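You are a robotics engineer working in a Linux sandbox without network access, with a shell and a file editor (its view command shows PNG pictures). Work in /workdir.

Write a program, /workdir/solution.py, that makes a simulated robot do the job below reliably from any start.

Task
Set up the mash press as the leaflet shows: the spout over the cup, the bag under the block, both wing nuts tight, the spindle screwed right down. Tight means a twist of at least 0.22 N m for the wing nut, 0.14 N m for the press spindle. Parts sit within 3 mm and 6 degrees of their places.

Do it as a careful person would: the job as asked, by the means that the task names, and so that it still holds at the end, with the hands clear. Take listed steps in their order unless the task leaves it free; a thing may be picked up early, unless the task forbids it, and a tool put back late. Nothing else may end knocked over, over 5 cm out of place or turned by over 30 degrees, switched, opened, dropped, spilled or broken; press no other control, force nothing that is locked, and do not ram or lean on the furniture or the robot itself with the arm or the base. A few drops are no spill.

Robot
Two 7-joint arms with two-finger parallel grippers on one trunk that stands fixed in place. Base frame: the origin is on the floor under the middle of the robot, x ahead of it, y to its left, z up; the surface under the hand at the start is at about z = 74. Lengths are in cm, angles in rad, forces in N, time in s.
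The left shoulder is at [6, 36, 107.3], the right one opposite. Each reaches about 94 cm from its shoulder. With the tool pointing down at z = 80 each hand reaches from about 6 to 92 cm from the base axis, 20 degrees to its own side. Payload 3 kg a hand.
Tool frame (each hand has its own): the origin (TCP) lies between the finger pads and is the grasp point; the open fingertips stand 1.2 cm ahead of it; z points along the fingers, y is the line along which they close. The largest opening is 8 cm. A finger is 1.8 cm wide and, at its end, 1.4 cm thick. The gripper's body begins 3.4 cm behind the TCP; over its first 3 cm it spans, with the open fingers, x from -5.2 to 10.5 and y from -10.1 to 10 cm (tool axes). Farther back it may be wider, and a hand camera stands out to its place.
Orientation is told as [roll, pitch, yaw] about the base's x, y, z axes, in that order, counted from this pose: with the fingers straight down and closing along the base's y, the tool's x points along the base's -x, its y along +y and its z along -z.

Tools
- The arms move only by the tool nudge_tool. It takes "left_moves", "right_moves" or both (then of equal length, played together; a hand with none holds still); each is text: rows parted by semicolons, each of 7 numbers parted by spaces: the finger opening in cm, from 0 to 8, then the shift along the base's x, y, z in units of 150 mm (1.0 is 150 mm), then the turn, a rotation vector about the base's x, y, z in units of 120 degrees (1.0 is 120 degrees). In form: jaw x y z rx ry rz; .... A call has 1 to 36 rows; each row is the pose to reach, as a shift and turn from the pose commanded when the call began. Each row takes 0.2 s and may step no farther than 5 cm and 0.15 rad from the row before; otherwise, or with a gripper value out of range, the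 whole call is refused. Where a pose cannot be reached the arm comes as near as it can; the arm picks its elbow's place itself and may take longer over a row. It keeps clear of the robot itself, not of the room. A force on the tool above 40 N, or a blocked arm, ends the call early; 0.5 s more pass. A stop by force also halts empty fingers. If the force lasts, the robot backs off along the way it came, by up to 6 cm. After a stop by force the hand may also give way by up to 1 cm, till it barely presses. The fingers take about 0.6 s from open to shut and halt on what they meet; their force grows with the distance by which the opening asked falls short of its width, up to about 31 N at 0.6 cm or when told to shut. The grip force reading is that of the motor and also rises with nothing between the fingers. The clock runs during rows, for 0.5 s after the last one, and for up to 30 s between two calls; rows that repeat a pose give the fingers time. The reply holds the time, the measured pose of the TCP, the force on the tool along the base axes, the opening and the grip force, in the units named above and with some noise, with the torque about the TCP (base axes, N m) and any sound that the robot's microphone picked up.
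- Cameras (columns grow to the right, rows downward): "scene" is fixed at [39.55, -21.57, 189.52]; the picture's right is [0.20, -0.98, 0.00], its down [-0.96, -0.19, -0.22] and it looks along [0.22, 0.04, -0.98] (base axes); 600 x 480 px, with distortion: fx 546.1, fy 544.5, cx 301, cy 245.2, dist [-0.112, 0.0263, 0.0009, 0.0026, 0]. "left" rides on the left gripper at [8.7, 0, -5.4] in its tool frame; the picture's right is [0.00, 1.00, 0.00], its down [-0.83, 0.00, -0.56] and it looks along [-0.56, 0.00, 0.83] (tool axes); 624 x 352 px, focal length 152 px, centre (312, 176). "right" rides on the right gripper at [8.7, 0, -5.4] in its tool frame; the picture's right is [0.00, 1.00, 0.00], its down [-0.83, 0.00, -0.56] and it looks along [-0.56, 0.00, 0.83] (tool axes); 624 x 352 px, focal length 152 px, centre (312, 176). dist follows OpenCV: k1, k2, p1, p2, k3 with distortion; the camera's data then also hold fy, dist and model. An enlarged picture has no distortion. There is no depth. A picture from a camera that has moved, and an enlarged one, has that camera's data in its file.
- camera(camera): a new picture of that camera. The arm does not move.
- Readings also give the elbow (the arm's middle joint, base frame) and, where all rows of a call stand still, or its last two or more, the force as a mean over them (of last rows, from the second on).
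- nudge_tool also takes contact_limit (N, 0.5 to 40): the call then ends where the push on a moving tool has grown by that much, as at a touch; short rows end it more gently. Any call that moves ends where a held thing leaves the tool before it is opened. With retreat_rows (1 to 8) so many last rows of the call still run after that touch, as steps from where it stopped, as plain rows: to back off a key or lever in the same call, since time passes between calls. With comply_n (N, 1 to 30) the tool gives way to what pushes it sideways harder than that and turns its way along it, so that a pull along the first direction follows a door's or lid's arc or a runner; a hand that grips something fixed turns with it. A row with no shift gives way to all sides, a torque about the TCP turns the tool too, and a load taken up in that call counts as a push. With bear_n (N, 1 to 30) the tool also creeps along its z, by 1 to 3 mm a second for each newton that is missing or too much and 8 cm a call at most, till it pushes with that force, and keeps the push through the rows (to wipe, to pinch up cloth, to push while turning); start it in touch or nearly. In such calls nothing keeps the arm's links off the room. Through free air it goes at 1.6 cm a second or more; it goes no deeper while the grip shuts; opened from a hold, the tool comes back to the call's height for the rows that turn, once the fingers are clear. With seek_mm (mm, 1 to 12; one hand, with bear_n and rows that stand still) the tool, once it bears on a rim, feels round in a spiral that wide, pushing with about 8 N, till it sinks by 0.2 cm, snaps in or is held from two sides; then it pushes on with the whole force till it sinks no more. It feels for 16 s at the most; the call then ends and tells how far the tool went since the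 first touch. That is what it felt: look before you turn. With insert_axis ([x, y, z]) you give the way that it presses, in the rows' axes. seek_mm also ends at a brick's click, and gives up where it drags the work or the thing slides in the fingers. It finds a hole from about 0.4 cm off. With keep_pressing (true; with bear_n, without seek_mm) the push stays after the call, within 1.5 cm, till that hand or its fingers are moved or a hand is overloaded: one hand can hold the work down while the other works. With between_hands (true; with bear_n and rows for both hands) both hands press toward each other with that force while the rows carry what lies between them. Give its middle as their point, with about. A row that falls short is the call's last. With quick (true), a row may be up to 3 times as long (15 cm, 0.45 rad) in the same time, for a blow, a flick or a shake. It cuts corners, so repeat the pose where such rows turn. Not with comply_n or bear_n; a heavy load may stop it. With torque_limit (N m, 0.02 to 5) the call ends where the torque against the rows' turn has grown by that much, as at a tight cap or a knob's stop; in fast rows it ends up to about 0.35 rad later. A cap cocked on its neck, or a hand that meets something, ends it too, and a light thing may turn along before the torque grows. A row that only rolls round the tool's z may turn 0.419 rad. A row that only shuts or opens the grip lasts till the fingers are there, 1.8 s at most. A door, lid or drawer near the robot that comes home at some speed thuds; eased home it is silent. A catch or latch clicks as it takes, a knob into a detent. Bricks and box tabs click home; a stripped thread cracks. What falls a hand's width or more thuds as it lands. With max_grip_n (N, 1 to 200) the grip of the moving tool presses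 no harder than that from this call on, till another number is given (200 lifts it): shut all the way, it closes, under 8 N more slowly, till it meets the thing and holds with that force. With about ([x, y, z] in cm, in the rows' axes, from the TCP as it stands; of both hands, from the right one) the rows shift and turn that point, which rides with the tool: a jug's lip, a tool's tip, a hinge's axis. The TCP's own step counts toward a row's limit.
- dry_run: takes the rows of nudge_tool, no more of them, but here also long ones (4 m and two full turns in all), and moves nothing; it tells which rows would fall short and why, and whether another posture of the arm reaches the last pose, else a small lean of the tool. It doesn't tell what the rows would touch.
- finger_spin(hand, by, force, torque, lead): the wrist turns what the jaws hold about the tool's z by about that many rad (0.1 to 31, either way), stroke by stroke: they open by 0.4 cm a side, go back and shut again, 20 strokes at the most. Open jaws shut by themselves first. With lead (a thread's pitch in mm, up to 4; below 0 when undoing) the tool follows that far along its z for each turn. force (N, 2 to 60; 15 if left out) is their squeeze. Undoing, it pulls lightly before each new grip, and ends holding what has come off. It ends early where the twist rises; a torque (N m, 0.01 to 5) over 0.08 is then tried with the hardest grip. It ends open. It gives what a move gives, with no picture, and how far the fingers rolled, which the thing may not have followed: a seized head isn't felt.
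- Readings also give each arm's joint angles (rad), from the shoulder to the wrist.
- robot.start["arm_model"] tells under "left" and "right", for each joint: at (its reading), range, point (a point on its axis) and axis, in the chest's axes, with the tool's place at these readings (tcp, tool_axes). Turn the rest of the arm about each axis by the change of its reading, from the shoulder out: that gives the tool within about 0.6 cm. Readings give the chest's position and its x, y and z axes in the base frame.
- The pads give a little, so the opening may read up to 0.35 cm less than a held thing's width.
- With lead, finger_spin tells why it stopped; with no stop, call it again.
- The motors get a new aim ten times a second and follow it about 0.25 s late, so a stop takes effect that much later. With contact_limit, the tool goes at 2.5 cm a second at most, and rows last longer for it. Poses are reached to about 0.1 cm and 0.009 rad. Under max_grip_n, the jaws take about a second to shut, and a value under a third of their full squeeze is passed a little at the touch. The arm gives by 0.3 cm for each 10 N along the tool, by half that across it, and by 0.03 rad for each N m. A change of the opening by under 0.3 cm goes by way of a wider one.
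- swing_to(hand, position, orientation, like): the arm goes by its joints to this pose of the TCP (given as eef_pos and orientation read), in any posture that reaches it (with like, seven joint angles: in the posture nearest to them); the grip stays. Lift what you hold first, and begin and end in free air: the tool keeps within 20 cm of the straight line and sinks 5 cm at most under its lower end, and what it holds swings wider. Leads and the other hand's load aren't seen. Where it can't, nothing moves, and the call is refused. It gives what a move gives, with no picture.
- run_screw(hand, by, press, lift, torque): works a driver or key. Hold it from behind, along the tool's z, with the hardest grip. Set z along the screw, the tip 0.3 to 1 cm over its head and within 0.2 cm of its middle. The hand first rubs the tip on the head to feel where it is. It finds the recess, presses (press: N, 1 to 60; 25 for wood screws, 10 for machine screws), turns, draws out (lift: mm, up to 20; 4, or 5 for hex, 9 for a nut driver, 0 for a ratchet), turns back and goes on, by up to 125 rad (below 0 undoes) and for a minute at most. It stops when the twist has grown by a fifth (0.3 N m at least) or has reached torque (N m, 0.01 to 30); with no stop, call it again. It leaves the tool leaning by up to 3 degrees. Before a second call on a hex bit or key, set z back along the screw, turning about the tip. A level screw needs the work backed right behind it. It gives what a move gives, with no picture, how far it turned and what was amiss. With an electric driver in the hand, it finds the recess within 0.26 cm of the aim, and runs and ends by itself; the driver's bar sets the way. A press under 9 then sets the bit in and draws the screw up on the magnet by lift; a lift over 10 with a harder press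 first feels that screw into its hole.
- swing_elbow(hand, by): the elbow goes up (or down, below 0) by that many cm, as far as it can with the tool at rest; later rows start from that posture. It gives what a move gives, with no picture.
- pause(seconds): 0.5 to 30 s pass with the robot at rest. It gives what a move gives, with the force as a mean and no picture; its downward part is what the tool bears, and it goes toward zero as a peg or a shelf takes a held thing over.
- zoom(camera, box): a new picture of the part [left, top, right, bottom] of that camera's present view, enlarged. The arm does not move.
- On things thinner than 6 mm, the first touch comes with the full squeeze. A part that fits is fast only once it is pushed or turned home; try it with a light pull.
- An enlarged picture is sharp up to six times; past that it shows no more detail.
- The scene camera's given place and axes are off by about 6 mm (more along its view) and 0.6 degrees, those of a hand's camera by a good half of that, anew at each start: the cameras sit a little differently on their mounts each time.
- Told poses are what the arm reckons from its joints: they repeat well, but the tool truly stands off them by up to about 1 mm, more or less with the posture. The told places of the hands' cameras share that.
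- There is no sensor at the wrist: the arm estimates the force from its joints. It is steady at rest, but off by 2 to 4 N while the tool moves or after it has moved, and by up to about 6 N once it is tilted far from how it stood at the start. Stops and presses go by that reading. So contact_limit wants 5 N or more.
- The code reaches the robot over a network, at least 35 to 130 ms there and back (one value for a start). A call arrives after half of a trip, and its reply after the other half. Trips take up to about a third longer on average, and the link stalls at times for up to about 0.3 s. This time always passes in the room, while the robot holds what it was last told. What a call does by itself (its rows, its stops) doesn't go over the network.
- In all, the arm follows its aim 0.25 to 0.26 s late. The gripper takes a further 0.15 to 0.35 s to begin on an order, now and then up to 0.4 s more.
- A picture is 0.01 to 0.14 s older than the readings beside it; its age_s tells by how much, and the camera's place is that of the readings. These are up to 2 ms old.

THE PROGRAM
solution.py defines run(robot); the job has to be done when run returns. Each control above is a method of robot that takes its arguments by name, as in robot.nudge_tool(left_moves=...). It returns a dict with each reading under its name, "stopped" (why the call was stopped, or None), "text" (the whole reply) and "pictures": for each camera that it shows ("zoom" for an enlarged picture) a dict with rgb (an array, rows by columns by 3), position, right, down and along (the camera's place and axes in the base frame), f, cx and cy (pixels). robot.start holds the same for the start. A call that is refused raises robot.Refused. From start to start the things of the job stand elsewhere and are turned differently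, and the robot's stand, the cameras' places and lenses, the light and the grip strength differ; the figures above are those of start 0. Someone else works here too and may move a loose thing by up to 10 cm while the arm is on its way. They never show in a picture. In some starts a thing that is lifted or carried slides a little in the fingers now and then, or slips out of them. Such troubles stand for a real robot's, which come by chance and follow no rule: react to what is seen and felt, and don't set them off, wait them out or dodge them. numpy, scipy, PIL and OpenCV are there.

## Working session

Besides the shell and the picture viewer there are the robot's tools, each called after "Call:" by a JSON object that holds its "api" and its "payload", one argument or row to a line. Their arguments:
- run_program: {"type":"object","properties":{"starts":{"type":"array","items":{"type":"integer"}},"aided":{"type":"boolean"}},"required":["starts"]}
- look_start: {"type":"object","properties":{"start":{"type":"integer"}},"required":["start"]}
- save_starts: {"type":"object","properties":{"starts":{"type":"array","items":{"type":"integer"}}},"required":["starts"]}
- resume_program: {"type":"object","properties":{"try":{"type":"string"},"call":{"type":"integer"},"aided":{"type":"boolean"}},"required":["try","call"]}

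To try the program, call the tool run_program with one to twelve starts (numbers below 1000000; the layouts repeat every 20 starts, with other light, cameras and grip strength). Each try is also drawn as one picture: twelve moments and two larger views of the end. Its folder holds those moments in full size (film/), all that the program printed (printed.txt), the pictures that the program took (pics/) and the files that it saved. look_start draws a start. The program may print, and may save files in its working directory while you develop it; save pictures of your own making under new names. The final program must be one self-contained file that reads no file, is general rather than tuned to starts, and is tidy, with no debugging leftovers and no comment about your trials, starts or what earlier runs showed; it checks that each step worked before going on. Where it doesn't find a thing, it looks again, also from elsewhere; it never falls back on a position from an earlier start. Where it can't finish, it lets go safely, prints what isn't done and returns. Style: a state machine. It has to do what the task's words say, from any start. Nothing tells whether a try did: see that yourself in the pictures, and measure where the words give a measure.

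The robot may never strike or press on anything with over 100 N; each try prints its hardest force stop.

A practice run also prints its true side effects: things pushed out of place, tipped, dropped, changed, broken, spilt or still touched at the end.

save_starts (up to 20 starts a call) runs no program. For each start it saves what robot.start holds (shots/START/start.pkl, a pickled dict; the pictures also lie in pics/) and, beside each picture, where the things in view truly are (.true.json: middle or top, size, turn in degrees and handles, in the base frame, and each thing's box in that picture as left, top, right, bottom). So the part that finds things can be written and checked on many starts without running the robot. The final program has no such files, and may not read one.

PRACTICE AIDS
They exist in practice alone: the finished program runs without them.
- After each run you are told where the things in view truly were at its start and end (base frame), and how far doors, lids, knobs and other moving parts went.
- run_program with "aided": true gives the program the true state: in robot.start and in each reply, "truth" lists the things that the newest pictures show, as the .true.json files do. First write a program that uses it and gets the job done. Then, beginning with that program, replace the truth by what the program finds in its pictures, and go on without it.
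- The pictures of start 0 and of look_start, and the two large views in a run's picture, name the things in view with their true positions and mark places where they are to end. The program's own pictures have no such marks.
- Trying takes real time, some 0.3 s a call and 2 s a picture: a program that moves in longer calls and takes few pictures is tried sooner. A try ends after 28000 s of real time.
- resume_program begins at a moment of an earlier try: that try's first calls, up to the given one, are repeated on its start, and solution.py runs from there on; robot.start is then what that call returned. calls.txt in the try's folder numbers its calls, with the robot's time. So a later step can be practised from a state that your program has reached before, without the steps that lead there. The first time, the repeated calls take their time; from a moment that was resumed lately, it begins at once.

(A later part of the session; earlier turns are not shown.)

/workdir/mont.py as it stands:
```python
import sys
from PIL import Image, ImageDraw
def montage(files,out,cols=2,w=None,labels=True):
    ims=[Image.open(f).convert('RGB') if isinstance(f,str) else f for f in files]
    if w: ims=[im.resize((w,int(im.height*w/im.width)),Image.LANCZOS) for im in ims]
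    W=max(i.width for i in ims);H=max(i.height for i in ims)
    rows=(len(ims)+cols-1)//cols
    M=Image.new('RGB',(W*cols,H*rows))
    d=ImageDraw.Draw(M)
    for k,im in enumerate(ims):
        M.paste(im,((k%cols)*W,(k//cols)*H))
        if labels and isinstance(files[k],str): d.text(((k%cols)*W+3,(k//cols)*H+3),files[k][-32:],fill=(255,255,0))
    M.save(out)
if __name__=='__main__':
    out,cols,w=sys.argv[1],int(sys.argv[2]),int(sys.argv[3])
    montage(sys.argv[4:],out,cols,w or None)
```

```bash
cd /workdir && cat src/50_scene.py src/60_plan.py
```

```text
# --------------------------------------------------------------------------------------- scene

SURE = 0.5      # the belief that it takes to find a thing
LIKELY = 0.35   # and to confirm one where it is expected


@dataclass
class Thread:
    """How a part is screwed down."""
    pitch: float
    torque: float               # the reading to stop at, well above what counts as tight
    hold: Hold


NUT_THREAD = Thread(0.125, 0.6, Hold(yawed(PI / 2, z=1.6), 1.8, 5.5))
SPINDLE_THREAD = Thread(0.3, 0.45, Hold(pose(z=9.5), 4.55, 6.2, 20))


@dataclass(eq=False)
class Thing:
    """Something on the table. A part of the press also has a seat, in the press's frame."""
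    name: str
    seat: np.ndarray = None
    guide: "Thing" = None       # what it is centred on
    mouth: float = 0.0          # this far above its seat it enters its guide
    caught: float = 0.0         # from this far above its seat it slides home by itself
    drop: float = 0.0           # this far above its seat it is let go at the latest
    thread: Thread = None
    place: np.ndarray = None
    tight: bool = False
    done: bool = False
    setbacks: int = 0
    failures: list = field(default_factory=list)    # tool poses that came to nothing

    @property
    def kind(self):
        return KINDS[self.name]

    @property
    def keyed(self):
        """Whether it matters how it is turned in its seat."""
        return self.name in ("pan", "beam")

    @property
    def press_on(self):
        return 0.0 if self.name == "bag" else 0.3


class Scene:
    """All that is known to stand on the table."""

    def __init__(self):
        press = self.press = Thing("press", np.eye(4))
        barrel = Thing("barrel", pose(z=4.9), press, 0.6, 0.35)
        beam = Thing("beam", pose(z=SHOULDER), press, 3.6, 3.25)
        self.parts = [
            Thing("cup", pose(RING, z=0.6), press, 0.5, 0.3),
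            Thing("pan", pose(z=BED), press, 0.7, 0.4),
            barrel,
            Thing("bag", pose(z=5.4), barrel, 6.1, 4.0, 3.4),
            Thing("block", pose(z=10.6), barrel, 0.9, 0.55),
            beam,
            *[Thing("nut", pose(y=y, z=18.0), press, 1.6, 1.2, 0.7, NUT_THREAD) for y in (-POST, POST)],
            Thing("spindle", pose(z=14.2), beam, 4.6, 2.0, 1.2, SPINDLE_THREAD),
        ]
        others = [Thing(name) for name in ("leaflet", "leaflet", "new stone", "old stone", "holder")]
        self.things = [self.press, *others, *self.parts]

    def seat_of(self, part):
        """Where the part is to end: as in the leaflet, but centred on its guide as that stands."""
        nominal = self.press.place @ part.guide.seat
        return pose(*(part.guide.place - nominal)[:2, 3]) @ self.press.place @ part.seat

    def known(self, *but):
        return [thing for thing in self.things if thing not in but and thing.place is not None]

    def solids(self, *but):
        return [solid for thing in self.known(*but) for solid in placed(thing.kind.pieces, thing.place)]

    def cloud(self, *but):
        return np.concatenate([carry(thing.place, thing.kind.cloud) for thing in self.known(*but)])

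    def find(self, thing, views):
        """Looks for the thing in the pictures, among all else that is known."""
        others = self.solids(thing)
        found = [place for merit, place in search(views, thing.kind, others) if merit > SURE
                 and np.mean(distance(others, carry(place, thing.kind.skin)) < 0.1) < 0.25]
        thing.place = found[0] if found else None
        return thing.place is not None

    def find_all(self, views):
        """Large things go first, as they explain what would pass for small ones."""
        for thing in sorted(self.things, key=lambda thing: -thing.kind.size):
            if thing.place is None:
                self.find(thing, views)


# ------------------------------------------------------------------------------------ planning

PITCHES = 0.15 * np.arange(-5, 6)
FAR = 2.0
HOVER = 6.0
STAGING_COST = 1.0


def gap_to(pieces, tool, points):
    """How near the points come to pieces that ride with the tool; FAR at the most."""
    local = (points - tool[:3, 3]) @ tool[:3, :3]
    local = local[(local[:, 2] > -10.4 - FAR) & (np.abs(local[:, 1]) < 10.2 + FAR)
                  & (np.abs(local[:, 0] - 2.85) < 8.05 + FAR) & (local[:, 2] < 1.2 + FAR)]
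    return distance(placed(pieces), local).min(initial=FAR)


def lowest(pieces, tool):
    """The height above the table of the lowest corner of boxes that ride with the tool."""
    return min(tool[2] @ piece.frame[:, 3] - np.abs(tool[2, :3]) @ piece.half for piece in pieces) - TABLE


@dataclass
class Plan:
    """One pick and place: to the thing's seat, or to a better spot on the table."""
    hand: Hand
    hold: Hold
    grasp: np.ndarray           # the stance in which the thing is gripped
    held: np.ndarray            # the thing's pose in the tool frame once it is gripped
    cost: float
    release: np.ndarray = None  # the stance in which it is let go
    seats: bool = False
    seen: np.ndarray = None     # the thing's pose in the tool frame by its outline alone
    misses: int = 0


class Planner:
    """Chooses grasps and paths for one thing, keeping clear of all the others."""

    def __init__(self, scene, thing=None):
        self.scene, self.thing = scene, thing
        self.points = scene.cloud(thing)
        self.tree = cKDTree(self.points)

    def room(self, hand, stance, pieces, load=None):
        """The joints' ease and the clearance of arm, hand and load (points in the tool frame)."""
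        ease, links = hand.posture(stance)
        tool = tool_pose(stance)
        if ease < 0.03 or lowest(pieces, tool) < 0.15:
            return -1.0, -1.0
        beside = np.minimum(self.tree.query(links, distance_upper_bound=12)[0], links[:, 2] - TABLE)
        gaps = [gap_to(pieces, tool, self.points), (beside - GIRTHS).min() / (1.5 + lean_of(stance))]
        if load is not None:
            gaps.append(self.tree.query(carry(tool, load), distance_upper_bound=FAR)[0].min())
        return ease, min(gaps)

    def cost(self, hand, stance, hold):
        """The risk of a stance with open fingers; endless where it is out of the question."""
        ease, gap = self.room(hand, stance, hold.gripper)
        if gap < 0.12:
            return np.inf
        return (1.5 * max(0.5 - ease, 0) + 0.5 * max(1 / gap - 1 / 1.3, 0)
                + 0.02 * abs(stance[3] - hand.bearing(tool_pose(stance)) - 0.4 * hand.sign))

    def reaches(self, hands, place):
        """Ways to grip the thing at this place, not yet checked, the plainest first."""
        plans = []
        for hold in self.thing.kind.holds:
            frame = place @ hold.frame
            slope = np.arcsin(np.clip(frame[2, 0], -1, 1))
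            for side, pitch in product((-1, 1), PITCHES if abs(slope) < 0.35 else ()):
                tool = (yawed(yaw_of(frame), *frame[:3, 3]) @ pose(turn=(0, -slope, 0))
                        @ pose(turn=(pitch, 0, 0)) @ yawed(side * PI / 2) @ FINGERS_DOWN @ pose(z=-hold.back))
                lift = max(hold.floor + 0.25 - lowest(hold.gripper[:6], tool), 0.0)
                tool[2, 3] += lift
                for skew in hold.skews if lift < 0.8 else ():
                    turned = yawed(skew, *frame[:2, 3]) @ pose(*-frame[:2, 3]) @ tool
                    failed = sum(np.linalg.norm((turned - other)[:3] * (8, 8, 8, 1)) < 4
                                 for other in self.thing.failures)
                    cost = hold.risk + 0.8 * (abs(pitch) + abs(skew) + lift) + 0.6 * failed
                    plans += [Plan(hand, hold, hand.stance_for(turned), inverse(tool) @ place,
                                   cost + 0.3 * (hand.sign < 0)) for hand in hands]
        return sorted(plans, key=lambda plan: plan.cost)

    def grasp_cost(self, plan, place):
        """The cost of a plan with the risk of its grasp added."""
        own = carry(place, self.thing.kind.cloud)
        cost = self.cost(plan.hand, plan.grasp, plan.hold)
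        if np.isinf(cost) or gap_to(plan.hold.gripper, tool_pose(plan.grasp), own) < 0.1:
            return np.inf
        if plan.hand.posture(shifted(plan.grasp, z=HOVER))[0] < 0:
            return np.inf
        return plan.cost + cost

    def best_release(self, plan, places):
        """The cost and the stance of the best way to put the held thing at one of these places."""
        options = [(np.inf, None)]
        for place in places:
            stance = plan.hand.stance_for(place @ inverse(plan.held))
            if lean_of(stance) < 0.85 and plan.hand.posture(shifted(stance, z=HOVER))[0] > 0:
                options.append((self.cost(plan.hand, stance, plan.hold) + lean_of(stance), stance))
        return min(options, key=lambda option: option[0])

    def direct(self, hand, place, limit=np.inf):
        """The best plan that takes the thing from this place to its seat, if any is below limit."""
        seat = self.scene.seat_of(self.thing) @ pose(z=self.thing.drop)
        step = {"pan": 2 * PI, "beam": PI}.get(self.thing.name, PI / 16)
        seats = [seat @ yawed(yaw) for yaw in np.arange(0, 2 * PI, step)]
        best, known = None, {}
        for plan in self.reaches([hand], place):
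            if plan.hold.seats and plan.cost < limit and (cost := self.grasp_cost(plan, place)) < limit:
                key = (plan.held[:3, 2:] if len(seats) > 2 else plan.held).round(2).tobytes()
                if key not in known:
                    known[key] = self.best_release(plan, seats)
                cost += known[key][0] + 4 * max(plan.held[0, 2] - 0.2, 0)   # its foot is to stay in view
                if cost < limit:
                    limit = cost
                    best = replace(plan, cost=limit, release=known[key][1], seats=True)
        return best

    def spots(self, start):
        """Free spots on the table within easy reach of the right hand, the best first."""
        grid = np.array(list(product(range(44, 66, 2), range(-50, 14, 2))), float)
        free = cKDTree(self.points[:, :2]).query(grid)[0]
        merit = np.minimum(free, 13) - 0.06 * np.linalg.norm(grid - start, axis=1)
        merit -= 0.1 * np.abs(grid[:, 0] - 54)
        spots = []
        for spot in grid[np.argsort(-merit)]:
            if all(np.linalg.norm(spot - other) > 7 for other in spots):
                spots.append(spot)
        return spots[:5]

    def staged(self, plan, right):
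        """The plan with a spot on the table added, from which the right hand can go on."""
        kind, place = self.thing.kind, tool_pose(plan.grasp) @ plan.held
        middle = carry(place, kind.cloud).mean(axis=0)
        best = None
        for spot in self.spots(middle[:2]):
            moved = [yawed(yaw, *spot) @ pose(*-middle[:2]) @ place for yaw in np.arange(12) * PI / 6]
            moved = [other for other in moved
                     if self.tree.query(carry(other, kind.cloud), distance_upper_bound=FAR)[0].min() > 1.5]
            for places in [[other] for other in moved] if kind.period else [moved]:
                cost, release = self.best_release(plan, places)
                limit = (best.cost if best else 99.0) - plan.cost - cost
                onward = limit > 0 and self.direct(right, places[0], limit)
                if onward:
                    best = replace(plan, cost=plan.cost + cost + onward.cost, release=release)
            if best:
                return best
        return None

    def plan(self, hands):
        """The best next pick and place for the thing; None if there is none."""
        right, place = hands[0], self.thing.place
        direct = self.direct(right, place)
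        if direct and direct.cost < STAGING_COST + 0.6:
            return direct
        grasps = []
        for plan in self.reaches(hands, place):
            if len(grasps) < 3 or plan.cost < grasps[2].cost:
                grasps = sorted([*grasps, replace(plan, cost=self.grasp_cost(plan, place))],
                                key=lambda plan: plan.cost)
        for plan in grasps[:3]:
            staged = np.isfinite(plan.cost) and self.staged(plan, right)
            if staged:
                return direct if direct and direct.cost < staged.cost + STAGING_COST else staged
        return direct

    def path(self, hand, goal, held=None):
        """Stances that lead up, across and down to the goal, no higher than it takes."""
        start = hand.stance
        pieces = gripper(max(hand.jaw, hand.width))
        load = None if held is None else carry(held, self.thing.kind.skin)
        middle = np.r_[hand.shoulder[:2] + 56 * unit((start + goal)[:2] / 2 - hand.shoulder[:2]),
                       0.0, (start[3] + goal[3]) / 2, 0.0, 0.0]
        for stops, height in product(([start, goal], [start, middle, goal]), TABLE + np.arange(10, 39, 4)):
            ways = [np.r_[stop[:2], max(stop[2], height), stop[3:]] for stop in stops]
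            if all(self.passable(hand, stance, pieces, load) for stance in between(ways, 2.0, 0.2)):
                return [*ways, goal]
        return None

    def passable(self, hand, stance, pieces, load):
        tool = tool_pose(stance)
        bottom = lowest(pieces, tool) if load is None else carry(tool, load)[:, 2].min() - TABLE
        return bottom > 7.0 and self.room(hand, stance, pieces, load)[1] > 1.5
```

```bash
cd /workdir && cat src/70_job.py; cat hooks.py; cat build.sh; cat summ.py; cat devlib.py
```

```text
# ------------------------------------------------------------------------------------- the job

State = Enum("State", "SURVEY CHOOSE SEARCH PLAN APPROACH GRIP CARRY SET_DOWN SEAT INSPECT SCREW FINISH END")

# Stances from which the hands overlook the table: x, y, yaw, pitch.
TOURS = {
    "left": [(50, 14, 0.0, 0.25), (72, 8, -0.3, 0.0), (64, 14, -1.57, 0.1), (66, 10, -3.0, 0.2)],
    "right": [(50, -32, 0.0, 0.25), (66, -66, -0.2, 0.0), (76, -46, 0.0, 0.0), (74, -18, 0.3, 0.1),
              (64, -28, 1.57, 0.0), (72, -38, 3.0, 0.15), (62, -22, -1.3, 0.0)],
}
# Where to aim beside a seat after one miss, after two, and so on.
ASIDE = [(0.0, 0.0)] + [(radius * np.cos(angle), radius * np.sin(angle))
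                        for radius in (0.13, 0.28) for angle in np.arange(6) * PI / 3]
MAX_SETBACKS = 6
TOUCH = 7.0
IN_FINGERS = (0.3, 0.1, 0.3, 0.05, 0.15, 0.05)
ANY_WAY = (0.5, 0.5, 0.5, 0.05, 0.05, 0.3)


class Job:
    """The state machine: each state is a method that returns the next state."""

    def __init__(self, robot):
        self.link = Link(robot)
        self.hands = self.right, self.left = Hand(self.link, "right"), Hand(self.link, "left")
        self.scene = Scene()
        self.part = self.step = None
        self.tours = 0

    def run(self, state=State.SURVEY):
        while state is not State.END:
            state = getattr(self, state.name.lower())()

    def setback(self, why, state):
        """Goes on in that state, unless this part has had its share of trouble."""
        print(f"{self.part.name}: {why}")
        self.part.setbacks += 1
        return state if self.part.setbacks <= MAX_SETBACKS else State.FINISH

    def park(self, hand):
        home = stance_at(34, -50 * hand.sign, TABLE + 38)
        if not hand.is_at(home, 2.0):
            here = hand.stance
            path = self.scene.known() and Planner(self.scene).path(hand, home)
            hand.move(*path or [shifted(here, z=max(home[2] - here[2], 0)), home])

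    def travel(self, hand, goal, held=None):
        """Takes the hand to the goal over all that is on the table; tells whether it got there."""
        self.park(self.left if hand is self.right else self.right)
        hand.lift_elbow()
        path = Planner(self.scene, None if held is None else self.part).path(hand, goal, held)
        return bool(path) and not hand.move(*path) and hand.is_at(goal)

    def look_round(self, hand, place, height, points=None, turns=(-0.5, 1.1)):
        """Pictures from several sides, taken with the hand that high over the place."""
        reach = place[:2, 3] - hand.shoulder[:2]
        x, y = hand.shoulder[:2] + unit(reach) * min(np.linalg.norm(reach), 74)
        yaws = hand.bearing(place) + hand.sign * np.array(turns)
        if abs(yaws[0] - hand.stance[3]) > abs(yaws[-1] - hand.stance[3]):
            yaws = yaws[::-1]
        return [hand.look(points) for yaw in yaws
                if self.travel(hand, stance_at(x, y, TABLE + height, yaw))]

    def tour(self, hand):
        """Pictures of the hand's side of the table; each tour takes them from other places."""
        x0, y0, z0, yaw0 = ((0, 0, 32, 0.0), (-4, 5, 33, 0.3), (-3, -5, 35, -0.3))[self.tours % 3]
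        views = []
        for x, y, yaw, pitch in TOURS[hand.side]:
            hand.move(stance_at(x + x0, y + y0, TABLE + z0, yaw + yaw0, pitch), step=4.8)
            views.append(hand.look())
        if hand.white is None:
            hand.white = table_grey(views)
        return views

    def gauge_press(self, views):
        """Measures the press from all round, and by it how the cameras sit on the hands."""
        press = self.scene.press
        for slack in (0.8, 0.5):
            press.place = refine(views[self.right], press.kind, press.place, (), slack, mount_of=self.right)
        close = self.look_round(self.right, press.place, STUD_TIP + 7, carry(press.place, press.kind.skin),
                                (np.arange(4) - 1) * PI / 2)
        press.place = refine(views[self.right] + close, press.kind, press.place, (), 0.2, mount_of=self.right)
        for slack in (0.8, 0.5):
            refine(views[self.left], press.kind, press.place, (), slack, FIXED, mount_of=self.left)

    def survey(self):
        """Finds all that is not yet seated."""
        views = {}
        for hand, other in ((self.left, self.right), (self.right, self.left)):
            self.park(other)
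            if self.scene.known():
                self.park(hand)
            views[hand] = self.tour(hand)
        self.tours += 1
        if self.scene.press.place is None:
            if not self.scene.find(self.scene.press, views[self.right]):
                return State.SURVEY if self.tours < 3 else State.FINISH
            self.gauge_press(views)
        for part in self.scene.parts:
            if not part.done:
                part.place = None
        self.scene.find_all(views[self.right] + views[self.left])
        return State.CHOOSE

    def choose(self):
        self.part = next((part for part in self.scene.parts if not part.done), None)
        if self.part is None:
            return State.FINISH
        if self.part.place is None:
            print(f"{self.part.name}: not found on the table")
            return State.INSPECT
        return State.PLAN

    def search(self):
        """Looks for the part round the place where it was last known to be."""
        hand = self.left if self.part.place[1, 3] > 15 else self.right
        views = self.look_round(hand, self.part.place, 27)
        return State.PLAN if views and self.scene.find(self.part, views) else State.SURVEY

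    def plan(self):
        self.step = Planner(self.scene, self.part).plan(self.hands)
        return State.APPROACH if self.step else self.setback("no way to grip it", State.SURVEY)

    def approach(self):
        """Takes the open hand over the part, and looks whether and where exactly it lies."""
        part, step, hand = self.part, self.step, self.step.hand
        hand.jaw = step.hold.opening
        if not self.travel(hand, shifted(step.grasp, z=HOVER)):
            part.failures.append(tool_pose(step.grasp))
            return self.setback("could not get over it", State.SEARCH)
        views, others = [hand.look(carry(part.place, part.kind.halo_and_skin))], self.scene.solids(part)
        place = refine(views, part.kind, part.place, others, 0.8, part.kind.play)
        if belief(views, part.kind, place, others) < LIKELY:
            return self.setback("it is not where it was", State.SEARCH)
        step.grasp = stance_of(place @ inverse(part.place) @ tool_pose(step.grasp), step.grasp[3])
        part.place = place
        if np.isinf(Planner(self.scene, part).grasp_cost(step, place)):
            return self.setback("no room for the fingers", State.PLAN)
        return State.GRIP

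    def grip(self):
        """Lowers the fingers round the part, shuts them and measures how it sits in them."""
        part, step, hand = self.part, self.step, self.step.hand
        hand.lift_elbow()
        blocked = (hand.move(shifted(step.grasp, z=HOVER - 0.5), shifted(step.grasp, z=2.5), contact_limit=TOUCH)
                   or hand.move(step.grasp, step=0.3, contact_limit=TOUCH))
        if not blocked and hand.is_at(step.grasp):
            hand.set_jaw(0.0, max_grip_n=step.hold.force)
            if hand.holds(step.hold):
                place, others = hand.tool @ step.held, self.scene.solids(part)
                views = [hand.look(carry(place, part.kind.halo_and_skin))]
                part.place = refine(views, part.kind, place, others, 0.3, part.kind.play)
                step.held = inverse(hand.tool) @ part.place
                step.seen = inverse(hand.tool) @ refine(views, part.kind, part.place, others, 0.0,
                                                        IN_FINGERS, hand.tool)
                return State.CARRY
            hand.set_jaw(step.hold.opening)
        part.failures.append(tool_pose(step.grasp))
        hand.move(shifted(hand.aim, z=HOVER))
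        return self.setback("could not grip it", State.SEARCH)

    def carry(self):
        part, step, hand = self.part, self.step, self.step.hand
        height = part.mouth - part.drop + 2.5 if step.seats else 2.0
        arrived = self.travel(hand, shifted(step.release, z=height), step.held)
        if not hand.holds(step.hold):
            return self.lost(State.SEARCH)
        if not arrived:
            return self.put_back("could not carry it over")
        return State.SEAT if step.seats else State.SET_DOWN

    def lost(self, state):
        hand = self.step.hand
        self.part.place = hand.tool @ self.step.held
        hand.set_jaw(self.step.hold.opening)
        return self.setback("it slipped from the fingers", state)

    def put_back(self, why):
        """Sends the held part back to where it was taken; failing that, it goes down right here."""
        step = self.step
        print(f"{self.part.name}: {why}")
        self.part.setbacks += 1
        self.part.failures.append(tool_pose(step.grasp))
        if step.release is step.grasp:
            step.release = np.r_[step.hand.stance[:2], step.grasp[2], step.hand.stance[3:]]
            return State.SET_DOWN
        step.release, step.seats = step.grasp, False
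        return State.CARRY

    def let_go(self):
        hand, opening = self.step.hand, self.step.hold.opening
        hand.set_jaw(opening)
        self.part.place = hand.tool @ self.step.held
        hand.move(shifted(hand.aim, z=1.5), step=0.75)

    def set_down(self):
        hand = self.step.hand
        hand.lift_elbow()
        hand.move(shifted(self.step.release, z=-0.2), step=0.3, contact_limit=TOUCH)
        self.let_go()
        return State.SEARCH if self.part.setbacks <= MAX_SETBACKS else State.FINISH

    def sight(self):
        """Looks whether the held part has slid in the fingers, and where a loose guide stands."""
        part, step, hand, guide = self.part, self.step, self.step.hand, self.part.guide
        place, loose = hand.tool @ step.seen, guide is not self.scene.press
        near = carry(guide.place, guide.kind.skin)
        near = near[np.linalg.norm((near - place[:3, 3])[:, :2], axis=1) < 6 * loose]
        views = [hand.look(np.vstack([carry(place, part.kind.halo_and_skin), near]))]
        seen = inverse(hand.tool) @ refine(views, part.kind, place, self.scene.solids(part), 0.5,
                                           IN_FINGERS, hand.tool)
        slid = np.linalg.norm(carry(seen, part.kind.skin) - carry(step.seen, part.kind.skin), axis=1).max()
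        self.note(slid=slid, change=inverse(step.seen) @ seen, place=hand.tool @ step.held, seen=hand.tool @ seen)
        if slid > 0.3:
            step.held, step.seen = seen @ inverse(step.seen) @ step.held, seen
        part.place = hand.tool @ step.held
        if loose:
            guide.place = refine(views, guide.kind, guide.place, self.scene.solids(guide), 0.2, SLIDING)

    def seat(self):
        """Lowers the held part home by touch; after a miss it rises to aim a little aside."""
        part, step, hand = self.part, self.step, self.step.hand
        hand.lift_elbow()
        self.sight()
        seat = self.scene.seat_of(part)
        turn = yaw_of(inverse(seat) @ part.place)
        turn -= wrap(turn, part.kind.period) if part.keyed else 0.0
        goal = shifted(stance_of(seat @ yawed(turn) @ inverse(step.held), hand.stance[3]), *ASIDE[step.misses])
        hand.move(shifted(goal, z=part.mouth + 1.6))
        hand.move(shifted(goal, z=part.mouth + 0.7), step=0.25, contact_limit=TOUCH)
        hand.move(shifted(goal, z=part.drop - part.press_on), step=0.25, contact_limit=TOUCH)
        if hand.holds(step.hold) and hand.stance[2] - goal[2] < part.caught:
            self.let_go()
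            return State.INSPECT
        if hand.holds(step.hold):
            hand.move(shifted(goal, z=part.mouth + 2.0), step=0.6)
        if not hand.holds(step.hold):
            return self.lost(State.INSPECT)
        step.misses += 1
        return State.SEAT if step.misses < len(ASIDE) else self.put_back("it does not go in")

    def note(self, **things):
        pass

    def inspect(self):
        """Looks whether the part sits in its seat, and for a screw, how far down it is."""
        part, kind = self.part, self.part.kind
        seat, others = self.scene.seat_of(part), self.scene.solids(part)
        rises = spaced(0.0, part.mouth, 0.6)
        points = np.vstack([carry(seat @ pose(z=rise), kind.halo_and_skin) for rise in rises])
        views = self.look_round(self.right, seat, max(points[:, 2].max() - TABLE, STUD_TIP + 1) + 3, points)
        yaws = np.arange(12) * PI / 12 if part.name == "nut" else [0.0]
        place = likeliest(views, kind, [seat @ yawed(yaw, z=rise) for yaw, rise in product(yaws, rises)],
                          others, 0.15)
        if part.name != "bag":      # in the barrel it shows no edges that could be measured
            place = refine(views, kind, place, others, 0.4, ANY_WAY)
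        self.note(seen=place, place=seat)
        if belief(views, kind, place, others) < LIKELY:
            if part.place is None:
                return self.setback("it is not in its seat", State.SURVEY)
            return self.setback("it is not in its seat", State.SEARCH)
        error = inverse(seat) @ place
        part.place = place if kind.period else place @ yawed(-yaw_of(place))
        if part.thread and error[2, 3] < part.caught:
            if not part.tight:
                return State.SCREW
            if error[2, 3] > 0.35:
                part.tight = False
                return self.setback("it is not right down", State.SCREW)
        elif (np.hypot(*error[:2, 3]) > 0.3 or error[2, 3] > 0.35 or tilt_of(error) > 0.07
              or part.keyed and abs(yaw_of(error)) > 0.07):
            return self.setback("it sits askew", State.PLAN)
        part.done = True
        return State.CHOOSE

    def screw(self):
        """Turns the part by half turns, gripping anew for each, till it is tight."""
        part, hand, thread = self.part, self.right, self.part.thread
        lowest_grip = self.scene.seat_of(part) @ thread.hold.frame
        grip = part.place @ thread.hold.frame
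        last, floor = hand.bearing(grip) - 0.7, lowest_grip[2, 3]
        stance = stance_at(*lowest_grip[:2, 3], np.clip(grip[2, 3], floor, floor + part.drop),
                           last + (yaw_of(grip) + PI / 2 - last) % PI)
        hand.jaw = thread.hold.opening
        if (not self.travel(hand, shifted(stance, z=4)) or hand.move(shifted(stance, z=1), contact_limit=TOUCH)
                or hand.move(stance, step=0.25, contact_limit=TOUCH)):
            return self.setback("could not get the fingers round it", State.INSPECT)
        for _ in range(24):
            if stance[3] < last + 0.3:
                hand.set_jaw(thread.hold.opening)
                stance[3] += PI
                hand.roll_to(stance)
            hand.set_jaw(0.0, max_grip_n=thread.hold.force)
            if not hand.holds(thread.hold):
                break
            stance[2:4] = max(stance[2] - thread.pitch * (stance[3] - last) / (2 * PI), floor), last
            if hand.roll_to(stance, torque_limit=0.3):
                stance[3] = hand.aim[3]
                part.tight = self.tighten(stance, thread.torque)
                if part.tight:
                    break
        hand.set_jaw(thread.hold.opening)
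        hand.move(shifted(hand.aim, z=4))
        return State.INSPECT if part.tight else self.setback("it did not get tight", State.INSPECT)

    def tighten(self, stance, torque):
        """Turns the stance on in small steps till the twist is there; tells whether it came."""
        for _ in range(15):
            if self.right.twist() > torque:
                return True
            stance[3] -= 0.06
            self.right.roll_to(stance)
        return False

    def finish(self):
        for hand in self.hands:
            self.park(hand)
        left = [part.name for part in self.scene.parts if not part.done]
        print("Not done: " + ", ".join(left) if left else "The press is set up.")
        return State.END


def run(robot):
    Job(robot).run()


# ================= DEV HOOKS =================
import pickle, os, time, json, sys
np.set_printoptions(precision=2, suppress=True, linewidth=200)
def vec(P): return np.r_[P[:3,3],np.degrees(Rotation.from_matrix(P[:3,:3]).as_rotvec())]
_print=print; LOG=open('log.txt','w') if 'runs' in os.getcwd() else None
def log(*a):
    if LOG: _print(*a,file=LOG,flush=True)
def print(*a):
    log(*a)
    if not str(a[0]).startswith((' ','==')): _print(*a)
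class Spy:
    def __init__(s,robot,n=0): s.r=robot; s.start=robot.start; s.Refused=robot.Refused; s.n=n; s.truth=None
    def __getattr__(s,name):
        def f(**k):
            r=getattr(s.r,name)(**k); s.n+=1
            if r.get('truth') is not None: s.truth=r['truth']
            if name=='nudge_tool':
                h='left' if 'left_moves' in k else 'right'; rows=k[h+'_moves'].count(';')+1
                extra=[l for l in r['text'].split('\n') if not l.startswith(('time','left_','right_','chest','left joints','right joints','stopped'))]
                log(f"   #{s.n} t={r['time']:.0f} {h[0]} n{rows} p={r[h+'_eef_pos']} o={r[h+'_orientation']} F={r[h+'_ft_force']} Tz={r[h+'_ft_torque'][2]} w={r[h+'_gripper_width']} el={r[h+'_elbow'][2]:.0f} q5={r[h+'_joint angles'][4]:.1f}",(r['stopped'] or '')[:110],*extra)
            elif name=='swing_elbow': log(f"   #{s.n} elbow {r[k['hand']+'_elbow']} q5={r[k['hand']+'_joint angles'][4]:.1f}",r['stopped'])
            return r
        return f
VIEWS=[]
_look=Hand.look
def look(self,points=None):
    v=_look(self,points); spy=self.link.robot
    VIEWS.append(dict(n=spy.n,side=self.side,tool=v.tool,width=self.width,rgb=v.rgb.astype(np.uint8),focal=v.focal,centre=v.centre,told=v.told,truth=spy.truth))
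    v.n=spy.n
    return v
Hand.look=look
_belief=belief
LOUD=[True]
def belief(views,kind,place,screens=()):
    b=_belief(views,kind,place,screens)
    if sys._getframe(1).f_code.co_name!='search' or 'self' in sys._getframe(1).f_locals: print(f'   belief {b:.2f} edge {edge_match(views,kind,place,screens):.2f} colour {colour_match(views,kind,place,screens):.2f} spill {spill(views,kind,place,screens):.2f} views',[v.n for v in views])
    return b
NAMES={'cup':'drip cup','pan':'drip pan','barrel':'perforated barrel','bag':'cassava mash bag','block':'pressing block','beam':'cross beam','nut':'wing nut','spindle':'press spindle'}
MID={'cup':(0,0,1.8),'pan':(-1.7,0,1),'barrel':(0,0,3.3),'bag':(0,0,2.6),'block':(0,0,1.8),'beam':(0,0,1.4),'nut':(0,0,1.2),'spindle':(0,0,5)}
def vs_truth(job,place):
    c=carry(place,np.array(MID[job.part.name],float)); T=[t for t in job.link.robot.truth or [] if t['name']==NAMES[job.part.name]]
    if not T: return f'{c}'
    t=min(T,key=lambda t:np.linalg.norm(t['centre']-c)); return f"{c} tilt {np.degrees(tilt_of(place)):.1f} | true {t['centre']} yaw {t['yaw']} tilt {t['tilt']} err {c-t['centre']}"
def note(self,seen=None,place=None,slid=None,change=None,**k):
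    if slid is not None: print('   held',vs_truth(self,place),f'slid {slid:.2f} change',vec(change),'\n   own ',vs_truth(self,seen))
    elif seen is not None: print('   seen',vs_truth(self,seen),'off seat',vec(inverse(place)@seen))
    for a,b in k.items(): print('   ',a,b)
Job.note=note
def snapshot(job,state):
    st=job.part and job.step and dict(vars(job.step),hand=job.step.hand.side,hold=job.part.kind.holds.index(job.step.hold) if job.step.hold in job.part.kind.holds else None)
    return dict(n=job.link.robot.n,state=state.name,tours=job.tours,part=job.part and job.scene.parts.index(job.part),step=st,
        hands={h.side:(h.mount,h.white,h.jaw) for h in job.hands},
        things=[{k:getattr(t,k) for k in('place','tight','done','setbacks')}|dict(failures=list(t.failures)) for t in job.scene.things])
def restore(job,s):
    job.tours=s['tours']; job.part=None if s['part'] is None else job.scene.parts[s['part']]
    for h in job.hands: h.mount,h.white,h.jaw=s['hands'][h.side]; h.aim=h.stance
    for t,d in zip(job.scene.things,s['things']): vars(t).update(d)
    if s['step'] and s['step']['hold'] is not None:
        job.step=Plan(**dict(s['step'],hand=job.right if s['step']['hand']=='right' else job.left,hold=job.part.kind.holds[s['step']['hold']]))
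    return State[s['state']]
def run(robot):
    spy=Spy(robot); snaps=[]; state=State.SURVEY
    cfg=json.load(open('/workdir/dev.json'))
    if robot.start['time']>0.5:
        old=pickle.load(open(f"/workdir/runs/{cfg['try']}/snaps.pkl",'rb')); s=[s for s in old if s['n']==cfg['call']][cfg.get('which',0)]
        first=pickle.load(open('/workdir/shots/0/start.pkl','rb')); spy.n=cfg['call']
        spy.start=pickle.load(open(f"/workdir/runs/{cfg['try']}/first.pkl",'rb'))
        job=Job(spy); job.link.call('pause',seconds=0.5); state=restore(job,s)
    else: job=Job(spy)
    pickle.dump(spy.start,open('first.pkl','wb'))
    for name in State:
        if name is State.END: continue
        def wrapped(f=getattr(job,name.name.lower()),name=name):
            snaps.append(snapshot(job,name)); pickle.dump(snaps,open('snaps.pkl','wb'))
            print(f"== {name.name} {job.part.name if job.part else ''} @{spy.n} t={job.link.reply['time']:.0f}")
            if [name.name,job.part and job.part.name]==cfg.get('stop'): return State.END
            t0=time.process_time(); nxt=f()
            if name is State.SURVEY: print('   found',[(t.name,None if t.place is None else vec(t.place)[[0,1,5]].round(1).tolist()) for t in job.scene.things],'\n   press',vec(job.scene.press.place) if job.scene.press.place is not None else None,'mount',vec(job.right.mount))
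            if name is State.PLAN and job.step: p=job.step; print(f"   plan {p.hand.side} hold {job.part.kind.holds.index(p.hold)} cost {p.cost:.1f} grasp {p.grasp} release {p.release} seats {p.seats} cpu {time.process_time()-t0:.1f}")
            if name in(State.APPROACH,State.GRIP,State.SEARCH) and job.part.place is not None: print('   place',vs_truth(job,job.part.place))
            if name is State.SEAT and job.part.guide.name!='press': print('   guide',vec(job.part.guide.place))
            return nxt
        setattr(job,name.name.lower(),wrapped)
    try: job.run(state) if state is not State.SURVEY else job.run()
    finally: pickle.dump(VIEWS,open('views.pkl','wb'))
#!/bin/bash
cd /workdir; cat src/*.py > solution.py; [ "$1" = dev ] && cat hooks.py >> solution.py; python -c "import solution" && wc -l solution.py
import sys,re,glob,pickle,numpy as np
for d in sorted(sum([glob.glob(f'/workdir/runs/{a}*') for a in sys.argv[1:]],[])):
    try: L=open(d+'/log.txt').read().split('\n')
    except Exception: continue
    out=[];st=None;prev=None;miss={};plans=[];errs=[]
    for i,l in enumerate(L):
        if l.startswith('=='):
            w=l.split(); prev=st; st=(w[1],w[2]); at=w[-2]
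            if st==prev and st[0]=='SEAT': miss[st[1]]=miss.get(st[1],0)+1
        elif l and not l.startswith(' '): out.append(f'[{at}] '+l)
        elif 'slid' in l:
            s=float(re.search(r'slid (\S+)',l)[1])
            if s>0.25: out.append(f"[{at}] {st[1]} slid {s} "+l[l.index('change'):].replace('  ',' '))
        elif l.startswith('   belief') and st[0] in('APPROACH','INSPECT'):
            b=float(l.split()[1])
            if .2<b<.45: out.append(f'[{at}] {st} belief {b}')
        elif l.startswith('   plan'): w=l.split(); plans.append(f"{st[1][:2]}{w[1][0].upper()}{w[3]}{'' if 'seats True' in l else '>'}")
        elif 'leant' in l or 'above 40' in l or 'blocked' in l: out.append(f'[{at}] '+l[-150:])
        elif 'STOP' in l or 'stopped in' in l:
            if st[0] not in('SEAT','SCREW','SET_DOWN') and 'left the tool' not in l: out.append(f'[{at}] {st} stop '+l[l.index('stopped'):][:90])
    print(d.split('/')[-1],' '.join(plans),'| misses',miss); [print('    ',o) for o in out]
import pickle,glob,time,sys,os,types
from PIL import Image, ImageDraw
from mont import montage
for f in sorted(glob.glob('/workdir/src/*.py')): exec(compile(open(f).read(),f,'exec'))
np.set_printoptions(precision=2,suppress=True,linewidth=170)
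STARTS=list(range(20))
def true_pose(t):
    n=t['name']; x,y,z=t['centre']; a=np.radians(t['yaw'])
    if n=='drip cup': return 'cup',yawed(0,x,y,z-1.8)
    if n=='perforated barrel': return 'barrel',yawed(0,x,y,z-3.3)
    if n=='cassava mash bag': return 'bag',yawed(a,x,y,z-2.6)
    if n=='pressing block': return 'block',yawed(0,x,y,z-1.8)
    if n=='cross beam': return 'beam',yawed(a-PI/2,x,y,z-1.4)
    if n=='wing nut': return 'nut',yawed(a,x,y,z-1.2)
    if n=='drip pan': return 'pan',yawed(a+PI/2,x,y,z-1.0)@pose(1.7)
    if n=='press spindle': return 'spindle',yawed(a,x,y,z)@pose(turn=(np.radians(t['tilt']),0,0))@pose(z=-5)
    return n,yawed(a,x,y,z)
def load(run):
    L=pickle.load(open(f'/workdir/runs/{run}/log.pkl','rb'))
    H={s:types.SimpleNamespace(side=s,mount=np.eye(4),white=None) for s in('left','right')}; V=[];T={}
    for l in L:
        h=H[l['hand']]; h.tool=l['tool']; h.width=l['width']; v=View(l,h); v.log=l; V.append(v)
        for t in l.get('truth') or []: T[t['name'],tuple(t['centre'])]=true_pose(t)
    return H,V,list(T.values())
def draw(v,items,scale=1):
    im=Image.fromarray(v.rgb.astype(np.uint8)); im=im.resize((int(im.width*scale),int(im.height*scale)),Image.BICUBIC); d=ImageDraw.Draw(im)
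    for kind,P,*rest in items:
        t=Trace(v,KINDS[kind] if isinstance(kind,str) else kind,P,rest[0] if rest else ())
        for u,w in (t.pixels+.5)*scale: d.rectangle((u-.5,w-.5,u+.5,w+.5),fill=(0,255,0))
    return im
def vec(P): return np.r_[P[:3,3],np.degrees(Rotation.from_matrix(P[:3,:3]).as_rotvec())]
def loadc(k):
    H,V,T=load(f'020_start{k}')
    for h in H.values(): h.white=table_grey([v for v in V if v.hand is h])
    P,H['left'].mount,H['right'].mount=pickle.load(open(f'/workdir/tmp/cal{k}.pkl','rb'))
    return H,V,T,P
def crop(v,items,c,r,size=460):
    m=v.project(np.array(c,float)); rp=r*v.scale(np.array(c,float)); s=size/(2*rp)
    return draw(v,items,s).crop(tuple(int(x*s) for x in (*(m-rp),*(m+rp))))
def fake_link(k=0):
    st=pickle.load(open(f'/workdir/shots/{k}/start.pkl','rb'))
    return Link(types.SimpleNamespace(start=st))
def load_run(run):
    """views, snaps and hands of a dev run"""
    L=pickle.load(open(f'/workdir/runs/{run}/views.pkl','rb')); S=pickle.load(open(f'/workdir/runs/{run}/snaps.pkl','rb'))
    H={s:types.SimpleNamespace(side=s,mount=S[-1]['hands'][s][0],white=S[-1]['hands'][s][1]) for s in('left','right')}; V={}
    for l in L:
        h=H[l['side']]; h.tool=l['tool']; h.width=l['width']; t=l['told']
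        v=View(dict(rgb=l['rgb'],f=l['focal'],cx=l['centre'][0]+.5,cy=l['centre'][1]+.5,position=t[:3,3],right=t[:3,0],down=t[:3,1],along=t[:3,2]),h); v.log=l; v.n=l['n']; V[l['n']]=v
    return V,S,H
def scene_at(S,n,which=0):
    s=[s for s in S if s['n']==n][which]; sc=Scene()
    for t,d in zip(sc.things,s['things']): vars(t).update(d)
    return sc,s
def stack(ims,cols=1):
    w=max(i.width for i in ims); h=max(i.height for i in ims); o=Image.new('RGB',(w*cols,h*-(-len(ims)//cols)))
    for k,i in enumerate(ims): o.paste(i,(k%cols*w,k//cols*h))
    return o
```

```bash
cd /workdir && ls runs | tail -20 && grep -n -B12 -A6 "left the tool" runs/036_start7/log.txt | cut -c1-260 | head -60; grep -n -B10 -A5 "left the tool" runs/036_start14/log.txt | cut -c1-260 | head -80
```

```text
021_start9
022_start0
023_start0
024_start0
025_start0
026_start0
027_start0
028_start0
029_start0
030_start0
030_start1
031_start1
032_start1
033_start1
034_start1
035_start1
036_start14
036_start4
036_start6
036_start7
64-== APPROACH pan @57 t=147
65-   #58 t=154 l n15 p=[33.97, 49.99, 112.01] o=[-0.002, 0.0, 0.002] F=[0.0, -1.9, 0.8] Tz=-0.02 w=7.99 el=134 q5=0.3 
66-   #59 elbow [-12.11, -36.41, 134.52] q5=-0.2 None
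67-   #60 t=161 r n23 p=[52.4, 21.19, 81.75] o=[-0.002, -0.002, 1.538] F=[0.0, 0.8, 0.1] Tz=0.01 w=6.72 el=120 q5=-0.2 
68-   belief 0.49 edge 0.68 colour 0.43 spill 0.10 views [61]
69-   place [53.73 20.3  75.  ] tilt 0.0 | true [53.8, 20.3, 75.0] yaw 58.0 tilt 0 err [-0.07 -0.    0.  ]
70-== GRIP pan @61 t=161
71-   #62 t=163 r n3 p=[52.31, 21.15, 78.26] o=[0.0, -0.002, 1.543] F=[0.8, 0.1, -0.4] Tz=-0.04 w=6.72 el=118 q5=-0.3 
72-   #63 t=166 r n10 p=[52.26, 21.15, 75.81] o=[0.0, -0.002, 1.543] F=[-0.8, -0.5, -0.4] Tz=0.02 w=6.72 el=117 q5=-0.3 
73-   #64 t=168 r n1 p=[52.26, 21.15, 75.82] o=[0.0, -0.002, 1.543] F=[-0.7, -0.4, -0.5] Tz=-0.03 w=6.1 el=117 q5=-0.3 
74-   place [53.67 20.25 75.07] tilt 0.1 | true [53.8, 20.3, 75.0] yaw 59.0 tilt 0 err [-0.13 -0.05  0.07]
75-== CARRY pan @65 t=168
76:   #66 t=175 r n33 p=[72.05, -13.9, 93.17] o=[-0.005, 0.004, -1.044] F=[0.3, 1.0, -2.0] Tz=0.08 w=0.0 el=129 q5=0.2 stopped in row 31 (right hand): the held thing left the tool; the commanded pose is now the measured one
77-   #67 t=177 r n1 p=[72.04, -13.92, 93.35] o=[-0.002, 0.003, -1.042] F=[0.0, -0.2, 0.4] Tz=-0.14 w=6.7 el=129 q5=0.2 
78-pan: it slipped from the fingers
79-== SEARCH pan @67 t=177
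80-   #68 t=179 r n10 p=[72.08, -13.94, 101.18] o=[0.002, -0.002, -0.176] F=[-0.2, -0.5, -0.4] Tz=0.04 w=6.7 el=131 q5=0.1 
81-   #70 t=183 r n16 p=[72.03, -13.92, 101.11] o=[0.004, -0.004, 1.426] F=[0.1, -0.7, -0.7] Tz=0.1 w=6.7 el=131 q5=-0.1 
82-   place [ 85.59 -16.31  75.  ] tilt 0.0 | true [85.6, -16.4, 75.0] yaw 34.0 tilt 0 err [-0.01  0.09  0.  ]
211-== APPROACH beam @153 t=332
212-   #154 t=336 r n13 p=[52.74, -25.15, 81.55] o=[0.004, 0.0, 1.098] F=[1.1, -0.2, 0.0] Tz=-0.01 w=5.42 el=135 q5=-0.2 
213-   belief 0.83 edge 0.89 colour 0.79 spill 0.00 views [155]
214-   place [ 52.66 -25.15  75.4 ] tilt 0.0 | true [52.8, -25.2, 75.4] yaw -117.0 tilt 0 err [-0.14  0.05  0.  ]
215-== GRIP beam @155 t=336
216-   #156 t=338 r n3 p=[52.64, -25.13, 78.08] o=[0.004, 0.0, 1.098] F=[0.9, -0.6, 0.9] Tz=0.04 w=5.42 el=133 q5=-0.2 
217-   #157 t=341 r n10 p=[52.69, -25.12, 75.64] o=[0.004, 0.0, 1.098] F=[1.8, 0.5, 1.4] Tz=0.11 w=5.42 el=132 q5=-0.2 
218-   #158 t=342 r n1 p=[52.69, -25.13, 75.64] o=[0.004, 0.0, 1.098] F=[1.5, 0.5, 1.6] Tz=0.06 w=3.57 el=132 q5=-0.2 
219-   place [ 52.65 -25.11  75.44] tilt 0.2 | true [52.8, -25.1, 75.4] yaw -117.0 tilt 0 err [-0.15 -0.01  0.04]
220-== CARRY beam @159 t=342
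221:   #160 t=345 r n14 p=[59.05, -20.85, 90.49] o=[0.005, 0.005, 1.213] F=[2.5, -0.2, -1.3] Tz=0.02 w=0.0 el=136 q5=-0.1 stopped in row 8 (right hand): the held thing left the tool; the commanded pose is now the measured one
222-   #161 t=346 r n1 p=[58.93, -20.96, 90.56] o=[0.004, 0.003, 1.213] F=[1.6, 0.1, -0.2] Tz=-0.01 w=5.38 el=136 q5=-0.1 
223-beam: it slipped from the fingers
224-== SEARCH beam @161 t=346
225-   #162 t=348 r n6 p=[58.84, -20.89, 101.09] o=[-0.002, -0.002, 1.38] F=[1.4, -0.4, 0.1] Tz=0.04 w=5.38 el=138 q5=-0.0 
226-   #164 t=352 r n16 p=[58.96, -20.9, 100.98] o=[-0.002, 0.002, -0.218] F=[1.4, -0.1, 0.2] Tz=0.04 w=5.38 el=138 q5=-0.0 
--
446-== APPROACH spindle @380 t=715
447-   #381 t=724 r n18 p=[83.64, -38.71, 82.16] o=[-0.005, 0.602, 2.461] F=[2.0, -0.9, 1.4] Tz=0.06 w=6.8 el=121 q5=-0.9 
448-   belief 0.52 edge 0.45 colour 0.69 spill 0.07 views [382]
449-   place [ 86.79 -41.27  75.5 ] tilt 80.0 | true [87.0, -41.0, 75.5] yaw -125.0 tilt 80 err [-0.21 -0.27 -0.  ]
450-== GRIP spindle @382 t=724
451-   #383 t=726 r n3 p=[83.52, -38.67, 78.71] o=[-0.005, 0.602, 2.469] F=[0.3, -0.4, 1.9] Tz=0.21 w=6.8 el=118 q5=-0.9 
452-   #384 t=728 r n10 p=[83.53, -38.69, 76.26] o=[-0.005, 0.602, 2.469] F=[0.4, -0.4, 2.0] Tz=0.19 w=6.8 el=117 q5=-0.9 
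453-   #385 t=730 r n1 p=[83.51, -38.72, 76.27] o=[-0.003, 0.602, 2.471] F=[0.3, -1.0, 1.7] Tz=0.16 w=4.9 el=117 q5=-0.9 
454-   place [ 86.83 -41.46  75.55] tilt 80.1 | true [87.0, -41.1, 75.5] yaw -124.0 tilt 80 err [-0.17 -0.36  0.05]
455-== CARRY spindle @386 t=730
456:   #387 t=733 r n24 p=[82.7, -35.11, 104.08] o=[-0.082, 0.438, 2.389] F=[2.6, 1.2, 0.6] Tz=-0.06 w=0.0 el=130 q5=-0.5 stopped in row 11 (right hand): the held thing left the tool; the commanded pose is now the measured one heard: thud
457-   #388 t=734 r n1 p=[82.67, -35.16, 104.09] o=[-0.082, 0.44, 2.389] F=[2.2, 0.1, 1.4] Tz=-0.02 w=6.76 el=130 q5=-0.5 
458-spindle: it slipped from the fingers
459-== SEARCH spindle @388 t=734
460-   #389 t=739 r n20 p=[79.83, -40.33, 100.98] o=[-0.004, 0.003, 1.046] F=[1.1, -0.6, 0.0] Tz=0.15 w=6.76 el=127 q5=-0.1 
461-   #391 t=744 r n20 p=[79.79, -40.32, 100.95] o=[0.004, 0.004, -0.559] F=[0.7, -0.2, -2.1] Tz=0.13 w=6.76 el=127 q5=0.1 
```

```bash
cd /workdir && cat t_plan.py t_path.py t_world.py lay.py sec.sh ed.py; ls runs/036_start7 runs/036_start7/film; ls tmp | head -50
```

```text
from devlib import *
link=fake_link(); hands=[Hand(link,'right'),Hand(link,'left')]
def world(k):
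    S=Scene()
    for t,p in zip(S.things,pickle.load(open(f'tmp/world{k}.pkl','rb'))): t.place=p
    if S.things[2].place is None: S.things[2].place=S.press.place@pose(18,-62)
    for t in S.parts[2:3]+S.parts[5:6]: pass
    return S
def desc(S,t,p):
    P=Planner(S,t); e,g=P.room(p.hand,p.grasp,p.hold.gripper); e2,g2=P.room(p.hand,p.release,p.hold.gripper)
    return f"{t.name}:{p.hand.side[0]}{'' if p.seats else '*'} c{p.cost:.1f} h{t.kind.holds.index(p.hold)} lean{lean_of(p.grasp):.1f} e{e:.2f} g{g:.1f} -> "+('' if p.seats else f"({p.release[0]:.0f},{p.release[1]:.0f})")+f" yaw{p.release[3]:.1f} lean{lean_of(p.release):.1f} e{e2:.2f} g{g2:.1f}"
if __name__=='__main__':
  for k in eval(sys.argv[1]):
    S=world(k); print('layout',k)
    for t in S.parts:
        for n in range(4):
            t0=time.time(); p=Planner(S,t).plan(hands)
            if p is None: print('   ',t.name,'NO PLAN',vec(t.place),f'{time.time()-t0:.0f}s'); break
            if len(sys.argv)>2 or p.cost>1.2 or time.time()-t0>8: print('   ',vec(t.place)[:2].round(),desc(S,t,p),f'{time.time()-t0:.0f}s',flush=True)
            t.place=tool_pose(p.release)@p.held
            if p.seats: break
        t.place=S.press.place@t.seat
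from t_plan import *
class FH(Hand):
    stance=None; width=0
for k in eval(sys.argv[1]):
    S=world(k); H=[Hand(link,'right'),Hand(link,'left')]
    for h in H: h.__class__=FH; h.stance=stance_at(34,-50*h.sign,112)
    for t in S.parts:
        for n in range(4):
            p=Planner(S,t).plan(H); h=p.hand; h.jaw=p.hold.opening; t0=time.time()
            a=Planner(S).path(h,shifted(p.grasp,z=HOVER)); h.stance=p.grasp; h.jaw=p.hold.width
            b=Planner(S,t).path(h,shifted(p.release,z=t.mouth-t.drop+2.5 if p.seats else 2),p.held); h.stance=p.release; h.jaw=p.hold.opening
            t.place=tool_pose(p.release)@p.held
            goal=stance_at(34,-50*h.sign,112) if h.sign<0 else stance_at(*t.place[:2,3],74+(27 if not p.seats else 30 if t.name=='spindle' else 24),h.bearing(t.place)+1.1)
            c=Planner(S).path(h,goal); h.stance=goal
            if not(a and b and c) or time.time()-t0>4: print(k,desc(S,t,p),[None if x is None else (len(x),round(x[0][2])) for x in(a,b,c)],f'{time.time()-t0:.0f}s',flush=True)
            if p.seats: break
        t.place=S.press.place@t.seat
from devlib import *
for k in eval(sys.argv[1]):
    H,V,T=load(f'020_start{k}'); t0=time.time()
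    for h in H.values(): h.white=table_grey([v for v in V if v.hand is h])
    R=[v for v in V if v.hand is H['right']]; Lf=[v for v in V if v.hand is H['left']]
    S=Scene(); S.find(S.press,R); K=S.press.kind
    P=S.press.place=refine(R,K,refine(R,K,S.press.place,slack=0.8,mount_of=H['right']),slack=0.5,mount_of=H['right']); [refine(Lf,K,P,slack=s,play=(0,)*6,mount_of=H['left']) for s in (.8,.5)]
    pickle.dump((P,H['left'].mount,H['right'].mount),open(f'tmp/cal{k}.pkl','wb'))
    S.find_all(V); line=f'{k}: {vec(P)[[0,1,5]]}'
    for t in S.things[1:]:
        c=[q for m,q in T if m=={'new stone':'new millstone','old stone':'cracked millstone','holder':'spindle holder'}.get(t.name,t.name)]
        if t.place is None: line+=f' {t.name} NONE'
        elif t.name=='leaflet': line+=f' leaf({t.place[0,3]:.0f},{t.place[1,3]:.0f})'
        else:
            m=np.array([0,0,5. if t.name=='spindle' else 0]); e=min(np.linalg.norm((carry(q,m)-carry(t.place,m))[:2]) for q in c)
            if e>0.28: line+=f' {t.name} err {e:.1f}'
    print(line,f'{time.time()-t0:.0f}s',flush=True)
    pickle.dump([t.place for t in S.things],open(f'tmp/world{k}.pkl','wb'))
import json,glob,sys
def truth(k):
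    T={}
    for cam in ('scene','left','right'):
        for t in json.load(open(f'/workdir/shots/{k}/pics/000_{cam}.true.json'))['things']:
            T[(t['name'],tuple(t['centre']))]=t
    return list(T.values())
if __name__=='__main__':
  for k in range(20):
    T=truth(k)
    s=' '.join(f"{t['name'].split()[-1][:4]}({t['centre'][0]:.0f},{t['centre'][1]:.0f}"+(f",{t['yaw']:.0f})" if t['name'].split()[-1] in('spindle','beam','pan','nut') else ')') for t in sorted(T,key=lambda t:t['name'].split()[-1]))
    print(k,s)
#!/bin/bash
# sec.sh run "START regex" "END regex"
awk -v a="$2" -v b="$3" '$0~a&&!d{p=1} p&&$0~b&&n>0{p=0;d=1} p{print;n++}' /workdir/runs/$1/log.txt | sed -E 's/stopped in row ([0-9]+) \((right|left) hand\): (.{28}).*/STOP r\1 \3/' | cut -c1-${4:-170}
def sub(f,a,b,n=1):
    f='/workdir/src/'+f; s=open(f).read(); assert s.count(a)==n,(f,a,s.count(a)); open(f,'w').write(s.replace(a,b))
runs/036_start7:
calls.txt
film
film.png
first.pkl
log.txt
pics
printed.txt
snaps.pkl
solution.py
views.pkl

runs/036_start7/film:
00_0s.png
01_19s.png
02_37s.png
03_64s.png
04_116s.png
05_139s.png
06_166s.png
07_202s.png
08_258s.png
09_328s.png
10_393s.png
11_458s.png
a.png
a.txt
b.png
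b.txt
c.png
cal0.pkl
cal1.pkl
cal10.pkl
cal11.pkl
cal12.pkl
cal13.pkl
cal14.pkl
cal15.pkl
cal16.pkl
cal17.pkl
cal18.pkl
cal19.pkl
cal2.pkl
cal3.pkl
cal4.pkl
cal5.pkl
cal6.pkl
cal7.pkl
cal8.pkl
cal9.pkl
cal_left.pkl
cal_right.pkl
col.pkl
ctr
o2.txt
v.png
world0.pkl
world1.pkl
world10.pkl
world11.pkl
world12.pkl
world13.pkl
world14.pkl
world15.pkl
world16.pkl
world17.pkl
world18.pkl
world19.pkl
world2.pkl
world3.pkl
world4.pkl
world5.pkl
world6.pkl
world7.pkl
world8.pkl
```

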